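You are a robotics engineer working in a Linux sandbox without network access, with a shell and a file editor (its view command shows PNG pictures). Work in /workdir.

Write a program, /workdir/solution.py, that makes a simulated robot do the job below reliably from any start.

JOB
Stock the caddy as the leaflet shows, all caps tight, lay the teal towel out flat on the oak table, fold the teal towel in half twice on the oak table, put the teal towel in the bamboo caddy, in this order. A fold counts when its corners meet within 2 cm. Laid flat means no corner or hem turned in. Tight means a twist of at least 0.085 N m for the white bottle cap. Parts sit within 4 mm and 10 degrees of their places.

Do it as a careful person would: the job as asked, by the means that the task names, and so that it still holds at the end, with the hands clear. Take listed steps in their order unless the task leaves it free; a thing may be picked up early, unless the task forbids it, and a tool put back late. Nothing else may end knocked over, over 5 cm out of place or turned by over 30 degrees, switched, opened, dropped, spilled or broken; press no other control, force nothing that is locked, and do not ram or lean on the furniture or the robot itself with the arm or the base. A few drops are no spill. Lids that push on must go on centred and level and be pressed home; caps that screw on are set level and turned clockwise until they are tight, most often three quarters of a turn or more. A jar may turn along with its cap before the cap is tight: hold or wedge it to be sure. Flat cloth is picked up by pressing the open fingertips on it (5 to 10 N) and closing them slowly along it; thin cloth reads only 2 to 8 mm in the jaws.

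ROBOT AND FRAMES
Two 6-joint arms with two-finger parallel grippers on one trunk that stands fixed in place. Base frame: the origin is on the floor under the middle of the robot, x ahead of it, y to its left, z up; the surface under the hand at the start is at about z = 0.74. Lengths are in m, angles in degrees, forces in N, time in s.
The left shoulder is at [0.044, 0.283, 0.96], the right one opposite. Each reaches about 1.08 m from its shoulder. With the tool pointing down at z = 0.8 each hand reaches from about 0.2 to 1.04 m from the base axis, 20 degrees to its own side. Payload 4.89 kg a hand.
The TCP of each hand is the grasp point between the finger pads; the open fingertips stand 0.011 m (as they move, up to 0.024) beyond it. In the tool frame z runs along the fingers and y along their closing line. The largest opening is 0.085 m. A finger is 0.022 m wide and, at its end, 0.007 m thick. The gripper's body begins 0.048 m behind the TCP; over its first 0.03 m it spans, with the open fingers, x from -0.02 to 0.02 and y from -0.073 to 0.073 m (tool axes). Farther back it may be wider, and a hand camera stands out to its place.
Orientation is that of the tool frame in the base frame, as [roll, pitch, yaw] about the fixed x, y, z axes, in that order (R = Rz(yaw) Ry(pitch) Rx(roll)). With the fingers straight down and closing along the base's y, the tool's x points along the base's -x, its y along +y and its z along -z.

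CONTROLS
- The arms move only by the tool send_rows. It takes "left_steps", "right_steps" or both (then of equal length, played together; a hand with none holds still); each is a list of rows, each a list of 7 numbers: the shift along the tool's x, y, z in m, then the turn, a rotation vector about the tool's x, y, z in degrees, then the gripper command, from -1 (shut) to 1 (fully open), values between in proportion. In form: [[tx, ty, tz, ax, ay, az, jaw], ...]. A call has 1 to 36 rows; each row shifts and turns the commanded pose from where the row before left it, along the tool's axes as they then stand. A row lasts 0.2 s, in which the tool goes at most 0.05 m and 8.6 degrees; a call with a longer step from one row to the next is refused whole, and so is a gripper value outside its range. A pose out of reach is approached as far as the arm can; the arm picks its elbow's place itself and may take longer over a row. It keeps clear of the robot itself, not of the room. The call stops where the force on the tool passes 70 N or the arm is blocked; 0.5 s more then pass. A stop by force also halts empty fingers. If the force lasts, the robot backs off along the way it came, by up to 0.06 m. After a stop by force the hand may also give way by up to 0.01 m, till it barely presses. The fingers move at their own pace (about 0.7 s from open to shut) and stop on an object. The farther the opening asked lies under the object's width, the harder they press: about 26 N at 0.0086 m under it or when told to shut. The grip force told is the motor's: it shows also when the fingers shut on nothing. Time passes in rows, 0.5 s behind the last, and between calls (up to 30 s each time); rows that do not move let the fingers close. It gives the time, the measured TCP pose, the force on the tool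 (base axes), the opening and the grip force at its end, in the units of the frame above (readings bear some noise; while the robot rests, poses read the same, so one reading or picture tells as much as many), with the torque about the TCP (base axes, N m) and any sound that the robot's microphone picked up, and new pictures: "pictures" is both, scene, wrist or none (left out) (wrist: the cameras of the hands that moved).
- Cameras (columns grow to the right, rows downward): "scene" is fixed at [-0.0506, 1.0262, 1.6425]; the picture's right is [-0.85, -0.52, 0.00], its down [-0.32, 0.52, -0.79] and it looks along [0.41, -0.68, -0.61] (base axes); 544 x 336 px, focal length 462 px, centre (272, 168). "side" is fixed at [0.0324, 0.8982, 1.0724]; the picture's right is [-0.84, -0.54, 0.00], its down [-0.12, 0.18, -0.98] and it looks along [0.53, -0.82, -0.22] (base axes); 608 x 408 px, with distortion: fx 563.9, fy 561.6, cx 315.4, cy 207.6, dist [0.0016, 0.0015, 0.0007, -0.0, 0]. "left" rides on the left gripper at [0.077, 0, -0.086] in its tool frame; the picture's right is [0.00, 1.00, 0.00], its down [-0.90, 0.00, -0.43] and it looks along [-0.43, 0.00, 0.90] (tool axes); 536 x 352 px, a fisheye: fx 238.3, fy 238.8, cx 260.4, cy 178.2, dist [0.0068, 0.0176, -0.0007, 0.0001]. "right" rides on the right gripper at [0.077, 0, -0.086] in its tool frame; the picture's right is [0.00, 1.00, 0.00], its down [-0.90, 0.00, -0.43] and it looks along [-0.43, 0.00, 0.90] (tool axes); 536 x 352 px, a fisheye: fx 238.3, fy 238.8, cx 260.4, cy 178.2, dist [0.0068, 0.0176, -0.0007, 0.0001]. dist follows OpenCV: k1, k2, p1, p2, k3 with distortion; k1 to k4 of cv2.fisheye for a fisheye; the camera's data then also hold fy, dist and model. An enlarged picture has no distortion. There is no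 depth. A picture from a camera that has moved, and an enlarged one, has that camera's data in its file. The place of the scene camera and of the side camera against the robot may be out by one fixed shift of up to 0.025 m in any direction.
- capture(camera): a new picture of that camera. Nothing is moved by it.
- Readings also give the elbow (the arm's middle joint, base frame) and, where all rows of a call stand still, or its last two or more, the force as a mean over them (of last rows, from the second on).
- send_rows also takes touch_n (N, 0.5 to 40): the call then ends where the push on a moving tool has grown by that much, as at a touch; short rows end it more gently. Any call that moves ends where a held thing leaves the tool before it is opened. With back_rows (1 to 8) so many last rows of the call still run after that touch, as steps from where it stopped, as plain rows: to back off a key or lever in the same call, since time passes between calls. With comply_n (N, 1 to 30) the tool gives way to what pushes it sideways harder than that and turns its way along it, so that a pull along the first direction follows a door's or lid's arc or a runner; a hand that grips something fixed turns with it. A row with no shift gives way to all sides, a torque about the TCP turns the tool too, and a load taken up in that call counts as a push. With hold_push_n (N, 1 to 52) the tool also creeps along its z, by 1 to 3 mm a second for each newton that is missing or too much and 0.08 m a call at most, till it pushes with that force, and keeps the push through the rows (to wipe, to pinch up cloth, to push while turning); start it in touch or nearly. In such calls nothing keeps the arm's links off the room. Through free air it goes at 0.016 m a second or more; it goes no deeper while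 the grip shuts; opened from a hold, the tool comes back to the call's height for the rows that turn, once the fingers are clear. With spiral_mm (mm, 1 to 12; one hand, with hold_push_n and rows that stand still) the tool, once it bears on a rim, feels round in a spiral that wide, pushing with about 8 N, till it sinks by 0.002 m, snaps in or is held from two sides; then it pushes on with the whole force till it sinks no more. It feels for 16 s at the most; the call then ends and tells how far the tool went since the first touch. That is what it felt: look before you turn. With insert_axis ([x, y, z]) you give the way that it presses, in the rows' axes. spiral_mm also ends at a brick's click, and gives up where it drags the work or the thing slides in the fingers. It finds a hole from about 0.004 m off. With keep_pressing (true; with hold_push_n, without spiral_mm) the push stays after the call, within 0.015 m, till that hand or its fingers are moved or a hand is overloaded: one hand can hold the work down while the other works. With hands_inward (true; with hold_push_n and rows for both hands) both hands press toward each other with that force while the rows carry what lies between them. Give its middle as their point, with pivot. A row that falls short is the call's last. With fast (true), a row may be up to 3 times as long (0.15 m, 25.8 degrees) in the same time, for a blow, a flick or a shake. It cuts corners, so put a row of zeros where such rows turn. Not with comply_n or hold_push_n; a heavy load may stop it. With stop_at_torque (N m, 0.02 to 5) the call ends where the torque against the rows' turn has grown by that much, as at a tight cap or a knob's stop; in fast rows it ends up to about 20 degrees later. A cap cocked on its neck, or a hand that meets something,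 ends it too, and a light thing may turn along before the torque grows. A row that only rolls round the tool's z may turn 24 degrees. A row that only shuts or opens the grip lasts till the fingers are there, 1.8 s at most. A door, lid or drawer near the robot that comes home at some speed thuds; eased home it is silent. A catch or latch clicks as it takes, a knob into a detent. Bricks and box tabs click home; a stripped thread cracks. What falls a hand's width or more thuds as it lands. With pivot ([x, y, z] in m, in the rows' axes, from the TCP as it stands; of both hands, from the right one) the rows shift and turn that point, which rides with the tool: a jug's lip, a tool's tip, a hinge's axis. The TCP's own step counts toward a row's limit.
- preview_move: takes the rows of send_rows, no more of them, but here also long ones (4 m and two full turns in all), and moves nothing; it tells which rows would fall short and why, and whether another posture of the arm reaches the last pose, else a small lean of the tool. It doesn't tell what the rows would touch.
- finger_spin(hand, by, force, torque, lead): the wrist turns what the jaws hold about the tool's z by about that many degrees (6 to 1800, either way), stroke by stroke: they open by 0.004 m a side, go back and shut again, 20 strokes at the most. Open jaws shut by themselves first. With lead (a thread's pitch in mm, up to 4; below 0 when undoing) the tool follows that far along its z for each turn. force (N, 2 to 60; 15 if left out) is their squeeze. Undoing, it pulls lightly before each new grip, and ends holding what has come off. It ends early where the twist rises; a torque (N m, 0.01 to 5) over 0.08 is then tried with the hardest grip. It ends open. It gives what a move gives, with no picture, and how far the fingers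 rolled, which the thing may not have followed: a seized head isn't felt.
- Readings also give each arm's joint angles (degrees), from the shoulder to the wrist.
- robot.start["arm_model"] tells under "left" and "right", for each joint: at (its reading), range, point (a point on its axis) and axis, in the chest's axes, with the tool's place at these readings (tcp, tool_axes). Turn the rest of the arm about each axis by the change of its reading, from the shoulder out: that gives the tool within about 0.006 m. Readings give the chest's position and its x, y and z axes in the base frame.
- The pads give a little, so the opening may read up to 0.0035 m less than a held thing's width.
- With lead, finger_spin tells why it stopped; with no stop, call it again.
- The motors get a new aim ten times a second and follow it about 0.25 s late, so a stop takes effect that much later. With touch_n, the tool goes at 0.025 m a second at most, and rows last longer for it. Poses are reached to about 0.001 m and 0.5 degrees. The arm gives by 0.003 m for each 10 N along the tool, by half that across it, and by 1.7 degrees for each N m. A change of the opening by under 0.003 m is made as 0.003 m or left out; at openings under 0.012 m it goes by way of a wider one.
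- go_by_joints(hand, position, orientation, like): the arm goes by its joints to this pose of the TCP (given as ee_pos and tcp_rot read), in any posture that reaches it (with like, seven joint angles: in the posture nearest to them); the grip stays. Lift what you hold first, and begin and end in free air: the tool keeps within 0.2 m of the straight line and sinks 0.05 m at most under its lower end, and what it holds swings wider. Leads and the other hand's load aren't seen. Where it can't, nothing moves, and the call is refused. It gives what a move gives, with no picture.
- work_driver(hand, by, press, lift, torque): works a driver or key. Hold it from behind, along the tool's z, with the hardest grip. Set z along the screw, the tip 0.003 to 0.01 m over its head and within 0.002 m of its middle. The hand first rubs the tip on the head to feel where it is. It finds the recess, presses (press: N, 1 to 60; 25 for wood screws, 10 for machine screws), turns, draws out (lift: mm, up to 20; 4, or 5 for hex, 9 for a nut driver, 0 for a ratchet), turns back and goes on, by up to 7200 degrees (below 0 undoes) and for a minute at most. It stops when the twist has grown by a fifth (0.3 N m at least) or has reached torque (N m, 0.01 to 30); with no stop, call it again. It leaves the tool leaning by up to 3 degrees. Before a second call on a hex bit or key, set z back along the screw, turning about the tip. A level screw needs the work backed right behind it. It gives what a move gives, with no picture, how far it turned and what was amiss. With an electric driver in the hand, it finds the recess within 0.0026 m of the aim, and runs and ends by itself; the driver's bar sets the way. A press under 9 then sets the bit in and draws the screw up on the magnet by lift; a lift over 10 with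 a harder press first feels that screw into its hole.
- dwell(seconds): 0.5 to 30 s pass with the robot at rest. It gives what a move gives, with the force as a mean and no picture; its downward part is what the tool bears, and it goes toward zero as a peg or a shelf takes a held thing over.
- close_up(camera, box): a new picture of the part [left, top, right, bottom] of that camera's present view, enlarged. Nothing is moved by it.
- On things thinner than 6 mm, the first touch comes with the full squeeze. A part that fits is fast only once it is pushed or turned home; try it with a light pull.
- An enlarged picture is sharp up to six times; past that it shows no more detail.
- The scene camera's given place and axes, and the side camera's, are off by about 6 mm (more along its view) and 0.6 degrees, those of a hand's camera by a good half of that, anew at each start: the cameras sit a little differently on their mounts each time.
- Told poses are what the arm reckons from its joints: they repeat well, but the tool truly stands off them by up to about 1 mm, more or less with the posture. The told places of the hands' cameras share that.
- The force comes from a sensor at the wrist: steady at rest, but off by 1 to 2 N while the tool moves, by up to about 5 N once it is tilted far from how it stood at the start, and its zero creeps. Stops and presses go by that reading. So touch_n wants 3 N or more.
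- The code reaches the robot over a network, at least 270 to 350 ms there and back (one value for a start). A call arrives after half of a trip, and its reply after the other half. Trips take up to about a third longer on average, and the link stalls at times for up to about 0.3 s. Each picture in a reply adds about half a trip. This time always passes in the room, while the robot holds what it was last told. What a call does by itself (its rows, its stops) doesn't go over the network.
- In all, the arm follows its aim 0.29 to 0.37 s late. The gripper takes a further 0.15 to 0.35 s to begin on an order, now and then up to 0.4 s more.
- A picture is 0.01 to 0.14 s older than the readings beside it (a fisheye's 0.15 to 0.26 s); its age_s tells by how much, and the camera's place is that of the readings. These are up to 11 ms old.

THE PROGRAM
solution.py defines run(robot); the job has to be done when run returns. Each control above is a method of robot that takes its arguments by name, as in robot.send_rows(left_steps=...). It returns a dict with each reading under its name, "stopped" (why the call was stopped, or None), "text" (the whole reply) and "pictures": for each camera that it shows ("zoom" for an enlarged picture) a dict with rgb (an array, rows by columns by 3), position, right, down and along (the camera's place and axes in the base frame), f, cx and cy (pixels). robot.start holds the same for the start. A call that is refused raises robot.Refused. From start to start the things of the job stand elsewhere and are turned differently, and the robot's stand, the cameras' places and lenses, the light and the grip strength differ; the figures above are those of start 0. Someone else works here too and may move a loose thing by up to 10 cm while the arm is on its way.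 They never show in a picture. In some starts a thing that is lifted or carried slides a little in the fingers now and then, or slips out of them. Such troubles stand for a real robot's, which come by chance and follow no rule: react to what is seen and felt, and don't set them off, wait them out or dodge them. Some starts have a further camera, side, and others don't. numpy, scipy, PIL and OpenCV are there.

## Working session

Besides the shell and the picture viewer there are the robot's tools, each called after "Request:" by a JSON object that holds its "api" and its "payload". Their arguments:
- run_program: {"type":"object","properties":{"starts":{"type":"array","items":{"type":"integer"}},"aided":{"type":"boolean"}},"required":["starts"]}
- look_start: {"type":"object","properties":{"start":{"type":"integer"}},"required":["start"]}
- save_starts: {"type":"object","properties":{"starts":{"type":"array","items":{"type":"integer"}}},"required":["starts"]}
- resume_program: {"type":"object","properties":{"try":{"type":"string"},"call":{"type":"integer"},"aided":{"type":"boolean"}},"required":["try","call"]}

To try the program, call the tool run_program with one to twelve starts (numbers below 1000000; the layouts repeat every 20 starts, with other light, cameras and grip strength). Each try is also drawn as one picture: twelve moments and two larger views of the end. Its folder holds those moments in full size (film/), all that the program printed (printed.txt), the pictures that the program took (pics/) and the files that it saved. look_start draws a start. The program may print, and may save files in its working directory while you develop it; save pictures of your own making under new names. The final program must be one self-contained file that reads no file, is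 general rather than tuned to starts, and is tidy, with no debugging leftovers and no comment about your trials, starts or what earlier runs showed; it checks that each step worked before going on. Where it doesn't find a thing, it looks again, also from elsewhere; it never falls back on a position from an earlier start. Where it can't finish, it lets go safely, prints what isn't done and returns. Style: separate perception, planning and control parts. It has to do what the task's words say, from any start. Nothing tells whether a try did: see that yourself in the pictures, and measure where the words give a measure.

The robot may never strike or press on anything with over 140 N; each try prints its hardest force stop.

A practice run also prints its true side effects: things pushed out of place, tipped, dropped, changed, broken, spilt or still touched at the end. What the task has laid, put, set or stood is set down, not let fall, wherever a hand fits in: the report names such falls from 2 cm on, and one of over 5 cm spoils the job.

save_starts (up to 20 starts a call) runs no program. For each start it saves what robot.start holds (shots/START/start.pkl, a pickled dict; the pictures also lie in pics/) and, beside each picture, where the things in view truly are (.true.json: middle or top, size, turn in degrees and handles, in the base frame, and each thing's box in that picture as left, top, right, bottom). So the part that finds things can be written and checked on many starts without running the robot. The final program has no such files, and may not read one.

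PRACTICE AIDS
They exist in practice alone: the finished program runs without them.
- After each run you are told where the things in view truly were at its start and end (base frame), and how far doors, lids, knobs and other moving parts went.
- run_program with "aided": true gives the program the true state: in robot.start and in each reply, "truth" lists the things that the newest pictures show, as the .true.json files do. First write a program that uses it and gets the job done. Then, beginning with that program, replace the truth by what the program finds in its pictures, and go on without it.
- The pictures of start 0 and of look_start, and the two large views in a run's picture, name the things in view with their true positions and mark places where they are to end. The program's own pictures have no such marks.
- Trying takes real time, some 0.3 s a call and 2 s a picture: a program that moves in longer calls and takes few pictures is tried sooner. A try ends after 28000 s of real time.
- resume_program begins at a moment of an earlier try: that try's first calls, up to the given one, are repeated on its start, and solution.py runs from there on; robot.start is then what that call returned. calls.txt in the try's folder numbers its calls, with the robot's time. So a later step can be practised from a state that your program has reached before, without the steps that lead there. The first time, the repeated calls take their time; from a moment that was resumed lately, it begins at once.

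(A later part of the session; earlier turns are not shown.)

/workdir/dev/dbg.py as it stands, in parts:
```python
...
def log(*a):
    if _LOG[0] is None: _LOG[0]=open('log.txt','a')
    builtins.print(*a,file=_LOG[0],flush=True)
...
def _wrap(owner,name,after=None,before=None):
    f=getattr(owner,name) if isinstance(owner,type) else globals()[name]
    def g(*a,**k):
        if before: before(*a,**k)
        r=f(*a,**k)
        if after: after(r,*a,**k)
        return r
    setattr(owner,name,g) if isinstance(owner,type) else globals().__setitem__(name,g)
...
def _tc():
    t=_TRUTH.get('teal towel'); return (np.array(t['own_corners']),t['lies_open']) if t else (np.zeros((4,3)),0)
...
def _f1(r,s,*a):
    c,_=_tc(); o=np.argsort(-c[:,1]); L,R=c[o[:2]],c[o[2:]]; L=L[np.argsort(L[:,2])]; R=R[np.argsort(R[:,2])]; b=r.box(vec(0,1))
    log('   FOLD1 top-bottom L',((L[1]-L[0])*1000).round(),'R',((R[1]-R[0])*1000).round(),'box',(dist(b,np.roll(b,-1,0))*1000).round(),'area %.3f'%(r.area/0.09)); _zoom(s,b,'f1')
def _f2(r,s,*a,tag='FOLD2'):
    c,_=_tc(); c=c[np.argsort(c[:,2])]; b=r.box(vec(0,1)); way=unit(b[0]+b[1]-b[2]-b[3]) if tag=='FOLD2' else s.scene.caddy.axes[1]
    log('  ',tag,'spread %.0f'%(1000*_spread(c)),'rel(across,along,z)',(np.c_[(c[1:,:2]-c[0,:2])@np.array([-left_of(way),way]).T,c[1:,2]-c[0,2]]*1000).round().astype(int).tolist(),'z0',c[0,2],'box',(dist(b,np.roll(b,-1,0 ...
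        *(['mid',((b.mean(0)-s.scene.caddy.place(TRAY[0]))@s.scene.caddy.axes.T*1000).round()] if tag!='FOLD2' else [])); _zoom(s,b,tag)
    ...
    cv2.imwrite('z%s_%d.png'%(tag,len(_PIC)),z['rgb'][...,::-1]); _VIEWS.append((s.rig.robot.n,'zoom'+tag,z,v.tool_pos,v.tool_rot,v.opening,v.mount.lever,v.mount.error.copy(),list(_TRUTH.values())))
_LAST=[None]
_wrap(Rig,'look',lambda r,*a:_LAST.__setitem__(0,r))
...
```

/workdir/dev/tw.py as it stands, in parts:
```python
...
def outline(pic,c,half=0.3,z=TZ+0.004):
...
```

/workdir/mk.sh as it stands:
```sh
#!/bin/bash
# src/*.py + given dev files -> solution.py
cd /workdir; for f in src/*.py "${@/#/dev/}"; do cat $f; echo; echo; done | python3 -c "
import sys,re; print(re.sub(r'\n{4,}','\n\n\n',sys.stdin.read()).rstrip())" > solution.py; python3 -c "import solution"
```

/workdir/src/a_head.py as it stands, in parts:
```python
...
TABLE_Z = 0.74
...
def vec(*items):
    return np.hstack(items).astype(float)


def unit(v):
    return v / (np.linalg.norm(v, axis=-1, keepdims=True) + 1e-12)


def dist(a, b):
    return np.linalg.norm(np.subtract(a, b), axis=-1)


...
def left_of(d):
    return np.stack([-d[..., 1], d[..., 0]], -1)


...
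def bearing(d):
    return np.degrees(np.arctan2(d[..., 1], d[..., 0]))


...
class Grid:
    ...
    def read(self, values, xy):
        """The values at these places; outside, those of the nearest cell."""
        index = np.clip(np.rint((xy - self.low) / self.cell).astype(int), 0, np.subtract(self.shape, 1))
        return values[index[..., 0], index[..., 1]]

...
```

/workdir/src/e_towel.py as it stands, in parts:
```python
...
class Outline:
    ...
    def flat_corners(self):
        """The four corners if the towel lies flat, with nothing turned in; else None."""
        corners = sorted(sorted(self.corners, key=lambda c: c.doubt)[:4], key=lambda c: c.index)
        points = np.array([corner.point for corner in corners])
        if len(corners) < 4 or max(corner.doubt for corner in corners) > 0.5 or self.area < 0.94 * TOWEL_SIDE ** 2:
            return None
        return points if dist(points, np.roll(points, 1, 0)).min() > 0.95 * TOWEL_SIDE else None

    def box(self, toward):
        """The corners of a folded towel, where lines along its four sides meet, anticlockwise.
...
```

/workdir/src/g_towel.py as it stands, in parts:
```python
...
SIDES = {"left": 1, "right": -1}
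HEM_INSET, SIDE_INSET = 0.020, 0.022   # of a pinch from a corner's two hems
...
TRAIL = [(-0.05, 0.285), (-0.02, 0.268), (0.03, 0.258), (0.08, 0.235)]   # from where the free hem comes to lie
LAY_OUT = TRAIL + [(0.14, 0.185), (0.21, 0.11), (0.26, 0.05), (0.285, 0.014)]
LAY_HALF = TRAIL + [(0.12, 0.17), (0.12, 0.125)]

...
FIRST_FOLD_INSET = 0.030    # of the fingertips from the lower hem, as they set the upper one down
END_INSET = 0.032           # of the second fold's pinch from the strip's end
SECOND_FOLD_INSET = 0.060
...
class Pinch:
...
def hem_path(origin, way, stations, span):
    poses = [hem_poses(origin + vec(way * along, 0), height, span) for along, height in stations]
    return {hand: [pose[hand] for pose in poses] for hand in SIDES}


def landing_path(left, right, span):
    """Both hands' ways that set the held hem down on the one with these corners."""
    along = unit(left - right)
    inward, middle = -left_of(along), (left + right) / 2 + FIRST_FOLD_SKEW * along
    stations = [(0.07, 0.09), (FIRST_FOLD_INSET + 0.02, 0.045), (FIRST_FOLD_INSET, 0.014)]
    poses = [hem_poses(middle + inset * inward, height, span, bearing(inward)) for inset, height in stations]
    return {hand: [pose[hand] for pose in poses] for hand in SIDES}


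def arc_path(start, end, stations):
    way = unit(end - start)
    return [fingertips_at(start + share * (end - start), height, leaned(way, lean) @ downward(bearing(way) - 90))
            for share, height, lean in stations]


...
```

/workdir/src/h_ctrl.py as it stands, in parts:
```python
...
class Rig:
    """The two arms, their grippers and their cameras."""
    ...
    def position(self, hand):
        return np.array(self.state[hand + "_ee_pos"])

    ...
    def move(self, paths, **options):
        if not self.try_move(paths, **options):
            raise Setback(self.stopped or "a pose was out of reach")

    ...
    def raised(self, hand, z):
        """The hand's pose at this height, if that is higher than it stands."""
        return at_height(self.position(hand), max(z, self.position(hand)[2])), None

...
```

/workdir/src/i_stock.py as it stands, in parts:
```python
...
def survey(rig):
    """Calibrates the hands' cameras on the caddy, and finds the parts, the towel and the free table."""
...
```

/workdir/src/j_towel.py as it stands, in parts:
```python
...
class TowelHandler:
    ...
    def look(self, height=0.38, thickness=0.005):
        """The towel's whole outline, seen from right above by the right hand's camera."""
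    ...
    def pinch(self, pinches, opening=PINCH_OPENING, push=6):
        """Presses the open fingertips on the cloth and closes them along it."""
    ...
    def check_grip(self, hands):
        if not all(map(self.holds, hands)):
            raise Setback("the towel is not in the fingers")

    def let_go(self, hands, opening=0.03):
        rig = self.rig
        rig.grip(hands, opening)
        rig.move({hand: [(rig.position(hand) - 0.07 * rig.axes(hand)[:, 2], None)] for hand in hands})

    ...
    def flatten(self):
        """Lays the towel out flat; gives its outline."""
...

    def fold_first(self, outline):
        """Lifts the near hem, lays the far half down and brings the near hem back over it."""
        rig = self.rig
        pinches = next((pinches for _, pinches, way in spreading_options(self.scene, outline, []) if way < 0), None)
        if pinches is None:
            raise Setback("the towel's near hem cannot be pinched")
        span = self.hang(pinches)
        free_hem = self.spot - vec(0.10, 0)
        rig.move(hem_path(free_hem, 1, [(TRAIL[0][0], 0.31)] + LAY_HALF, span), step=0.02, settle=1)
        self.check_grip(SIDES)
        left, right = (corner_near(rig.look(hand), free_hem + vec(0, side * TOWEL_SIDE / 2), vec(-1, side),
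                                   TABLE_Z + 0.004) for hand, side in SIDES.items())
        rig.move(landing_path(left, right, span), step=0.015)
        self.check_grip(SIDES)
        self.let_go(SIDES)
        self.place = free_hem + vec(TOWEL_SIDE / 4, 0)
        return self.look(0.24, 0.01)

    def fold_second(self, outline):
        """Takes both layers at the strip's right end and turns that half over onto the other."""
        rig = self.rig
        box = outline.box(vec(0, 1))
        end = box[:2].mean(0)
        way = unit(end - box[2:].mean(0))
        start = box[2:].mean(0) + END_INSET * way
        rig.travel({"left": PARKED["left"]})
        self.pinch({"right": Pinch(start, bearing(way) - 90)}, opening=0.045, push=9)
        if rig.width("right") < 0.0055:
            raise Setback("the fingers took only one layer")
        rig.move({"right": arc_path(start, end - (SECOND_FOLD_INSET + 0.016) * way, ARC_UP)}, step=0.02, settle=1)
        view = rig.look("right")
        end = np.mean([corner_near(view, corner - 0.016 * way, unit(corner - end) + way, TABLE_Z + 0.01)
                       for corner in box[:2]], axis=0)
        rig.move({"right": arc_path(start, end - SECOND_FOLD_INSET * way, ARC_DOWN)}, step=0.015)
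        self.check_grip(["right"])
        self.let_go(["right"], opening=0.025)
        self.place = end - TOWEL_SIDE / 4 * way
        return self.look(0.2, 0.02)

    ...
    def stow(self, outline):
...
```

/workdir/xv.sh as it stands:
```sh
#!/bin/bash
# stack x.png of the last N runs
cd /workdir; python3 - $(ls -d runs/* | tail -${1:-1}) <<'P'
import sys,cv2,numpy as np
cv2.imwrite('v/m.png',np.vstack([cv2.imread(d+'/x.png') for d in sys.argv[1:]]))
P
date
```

Request:
{"api": "resume_program", "payload": {"try": "031_start31", "call": 51, "aided": true}}

```text
start 31: the program ran to its end; ended at 198 s after 28 calls; force stops 0; side effects: none; picture: runs/033_start31/film.png
truly, at the start (base frame, m): micellar water bottle middle [0.474, 0.37, 0.791], turned 86.0 degrees; cotton pad jar middle [0.372, 0.32, 0.773], turned -80.0 degrees; face brush middle [0.755, 0.228, 0.787], turned 85.0 degrees; white bottle cap middle [0.563, 0.289, 0.749], turned 32.0 degrees; bamboo jar lid middle [0.717, 0.29, 0.747], turned -88.0 degrees; brush cover middle [0.752, -0.005, 0.753], turned 151.0 degrees; teal towel middle [0.632, -0.411, 0.758], its own corners [[0.645, -0.332, 0.743], [0.68, -0.452, 0.742], [0.623, -0.578, 0.744], [0.536, -0.317, 0.743]], 41% lying open; oak table top [0.688, -0.02, 0.74], turned -90.0 degrees; bamboo caddy top [0.488, 0.125, 0.75], turned -90.0 degrees; bamboo caddy middle [0.528, 0.125, 0.756], turned -90.0 degrees; purple colour pan middle [0.573, 0.495, 0.745], turned -90.0 degrees; dust cover middle [0.653, 0.495, 0.745], turned -90.0 degrees; leaflet middle [0.916, 0.097, 0.873], turned -90.0 degrees; orange colour pan middle [0.493, 0.495, 0.745], turned -90.0 degrees; dust cover middle [0.418, 0.495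, 0.745], turned -90.0 degrees; pink colour pan middle [0.573, 0.57, 0.745], turned -90.0 degrees
truly, at the end (base frame, m): micellar water bottle middle [0.474, 0.37, 0.791], turned 86.0 degrees; cotton pad jar middle [0.372, 0.32, 0.773], turned -80.0 degrees; face brush middle [0.755, 0.228, 0.787], turned 85.0 degrees; white bottle cap middle [0.563, 0.289, 0.749], turned 32.0 degrees; bamboo jar lid middle [0.717, 0.29, 0.747], turned -88.0 degrees; brush cover middle [0.752, -0.005, 0.753], turned 151.0 degrees; teal towel middle [0.561, -0.209, 0.752], its own corners [[0.499, -0.273, 0.745], [0.508, -0.316, 0.743], [0.479, -0.272, 0.747], [0.52, -0.272, 0.743]], 30% lying open; oak table top [0.688, -0.02, 0.74], turned -90.0 degrees; bamboo caddy top [0.488, 0.125, 0.75], turned -90.0 degrees; bamboo caddy middle [0.528, 0.125, 0.756], turned -90.0 degrees; orange colour pan middle [0.493, 0.495, 0.745], turned -90.0 degrees; dust cover middle [0.418, 0.495, 0.745], turned -90.0 degrees
hang [[-2, 157, 29], [17, 134, 6], [-13, -141, 25], [2, -160, 14]]
F1 near-far L [19. 24.  7.] R [-4. 20.  6.] box [149. 318. 140. 298.]
w 0.0077
hang [[-53, 6, 16], [-53, 23, 3], [-64, -46, 36], [-33, 30, 6]]
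F2 spread 53 [[12, 44, 0], [-9, 43, 2], [-29, 44, 4]] [1 3 0 2] box [155. 184. 159. 160.]
```

```bash
cd /workdir && ./xv.sh
```

```text
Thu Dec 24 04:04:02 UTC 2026
```

View /workdir/v/m.png

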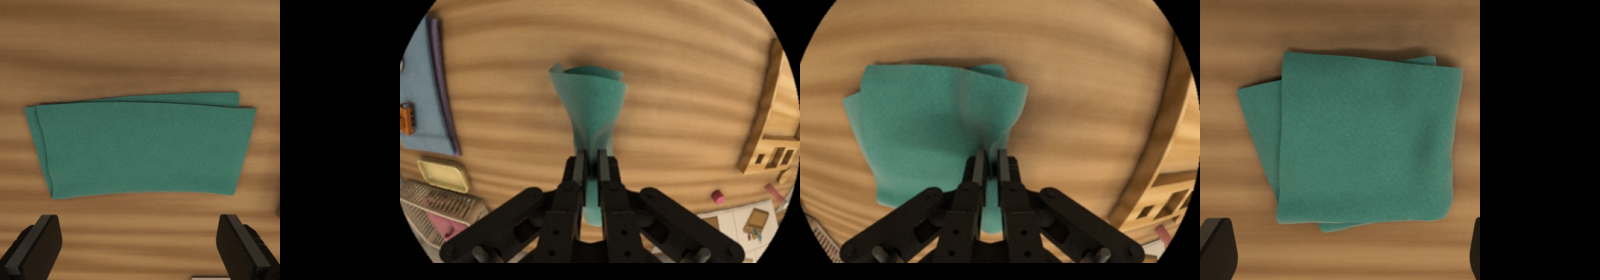

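```bash
cd /workdir
python3 - <<'E'
import re
p='src/g_towel.py'; s=open(p).read()
a=s.index('LAY_HALF = TRAIL'); b=s.index('END_INSET =')
s=s[:a]+'''
# The first fold: the towel is lifted by its middle line and laid down doubled, the crease leading.
CREASE_OFFSET = 0.006       # toward the robot, since the lower half goes the longer way round as they are laid
LAY_DOUBLED = [(-0.10, 0.15), (-0.08, 0.135), (-0.04, 0.12), (0.0, 0.095), (0.035, 0.055), (0.055, 0.02)]
# The second fold's outer layer falls short of its inner one. Jaws turned a little skew the first fold to share that out.
CREASE_TWIST = 4
'''+s[b:]
a=s.index('def landing_path'); b=s.index('def arc_path')
s=s[:a]+'''def crease_pinches(corners):
    """Both hands' pinches at the middles of the flat towel's left and right hems."""
    left, right = (corners[half].mean(0) for half in np.argsort(-corners[:, 1]).reshape(2, 2))
    along = unit(left - right)
    ahead = -left_of(along)
    return {hand: Pinch(middle - side * SIDE_INSET * along - CREASE_OFFSET * ahead,
                        bearing(ahead) - 90 * side + CREASE_TWIST)
            for (hand, side), middle in zip(SIDES.items(), (left, right))}


'''+s[b:]
open(p,'w').write(s)
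p='src/j_towel.py'; s=open(p).read()
a=s.index('    def fold_first'); b=s.index('    def fold_second')
s=s[:a]+'''    def fold_first(self, outline):
        """Lifts the towel by its middle line, so that the halves fall together, and lays it down doubled."""
        rig = self.rig
        pinches = crease_pinches(outline.flat_corners())
        self.pinch(pinches, push=8)
        span = dist(*(pinch.point for pinch in pinches.values()))
        laying = hem_path(self.spot, 1, LAY_DOUBLED, span)
        rig.move({hand: [rig.raised(hand, TABLE_Z + 0.13), laying[hand][0]] for hand in SIDES}, step=0.02, settle=2)
        self.check_grip(SIDES)
        rig.move(laying, step=0.015)
        self.check_grip(SIDES)
        self.let_go(SIDES)
        self.place = self.spot
        return self.look(0.28, 0.01)

'''+s[b:]
open(p,'w').write(s)
E
cat > dev/run_fold.py <<'E'
def run(robot):
    global CREASE_TWIST
    rig = Rig(robot)
    CREASE_TWIST = (0, 5)[int(round(rig.position('left')[0] * 1e4)) % 2]; log('   FOLD twist', CREASE_TWIST)
    scene = survey(rig)
    T = TowelHandler(rig, scene)
    T.stow(T.fold_second(T.fold_first(T.flatten())))
E
python3 - <<'E'
p='/workdir/dev/dbg.py'; s=open(p).read()
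s=s.replace("""c,_=_tc(); o=np.argsort(-c[:,1]); L,R=c[o[:2]],c[o[2:]]; L=L[np.argsort(L[:,2])]; R=R[np.argsort(R[:,2])]; b=r.box(vec(0,1))""","""c,_=_tc(); L,R=c[_ID[:2]],c[_ID[2:]]; b=r.box(vec(0,1))""")
s=s.replace("""c,_=_tc(); c=c[np.argsort(c[:,2])]; b=r.box""","""c,_=_tc(); c=c[np.array(_ID)[[0,1,3,2]]]; b=r.box""")
s=s.replace("""_LAST=[None]""","""_LAST=[None]; _ID=[0,1,2,3]
def _ids(s,*a):
    c,_=_tc(); o=np.argsort(-c[:,1]).reshape(2,2); _ID[:]=[int(k) for h in o for k in h[np.argsort(-c[h,0])]]
_wrap(TowelHandler,'fold_first',before=_ids)""")
open(p,'w').write(s)
E
./mk.sh run_fold.py dbg.py
```

```text
(no output)
```

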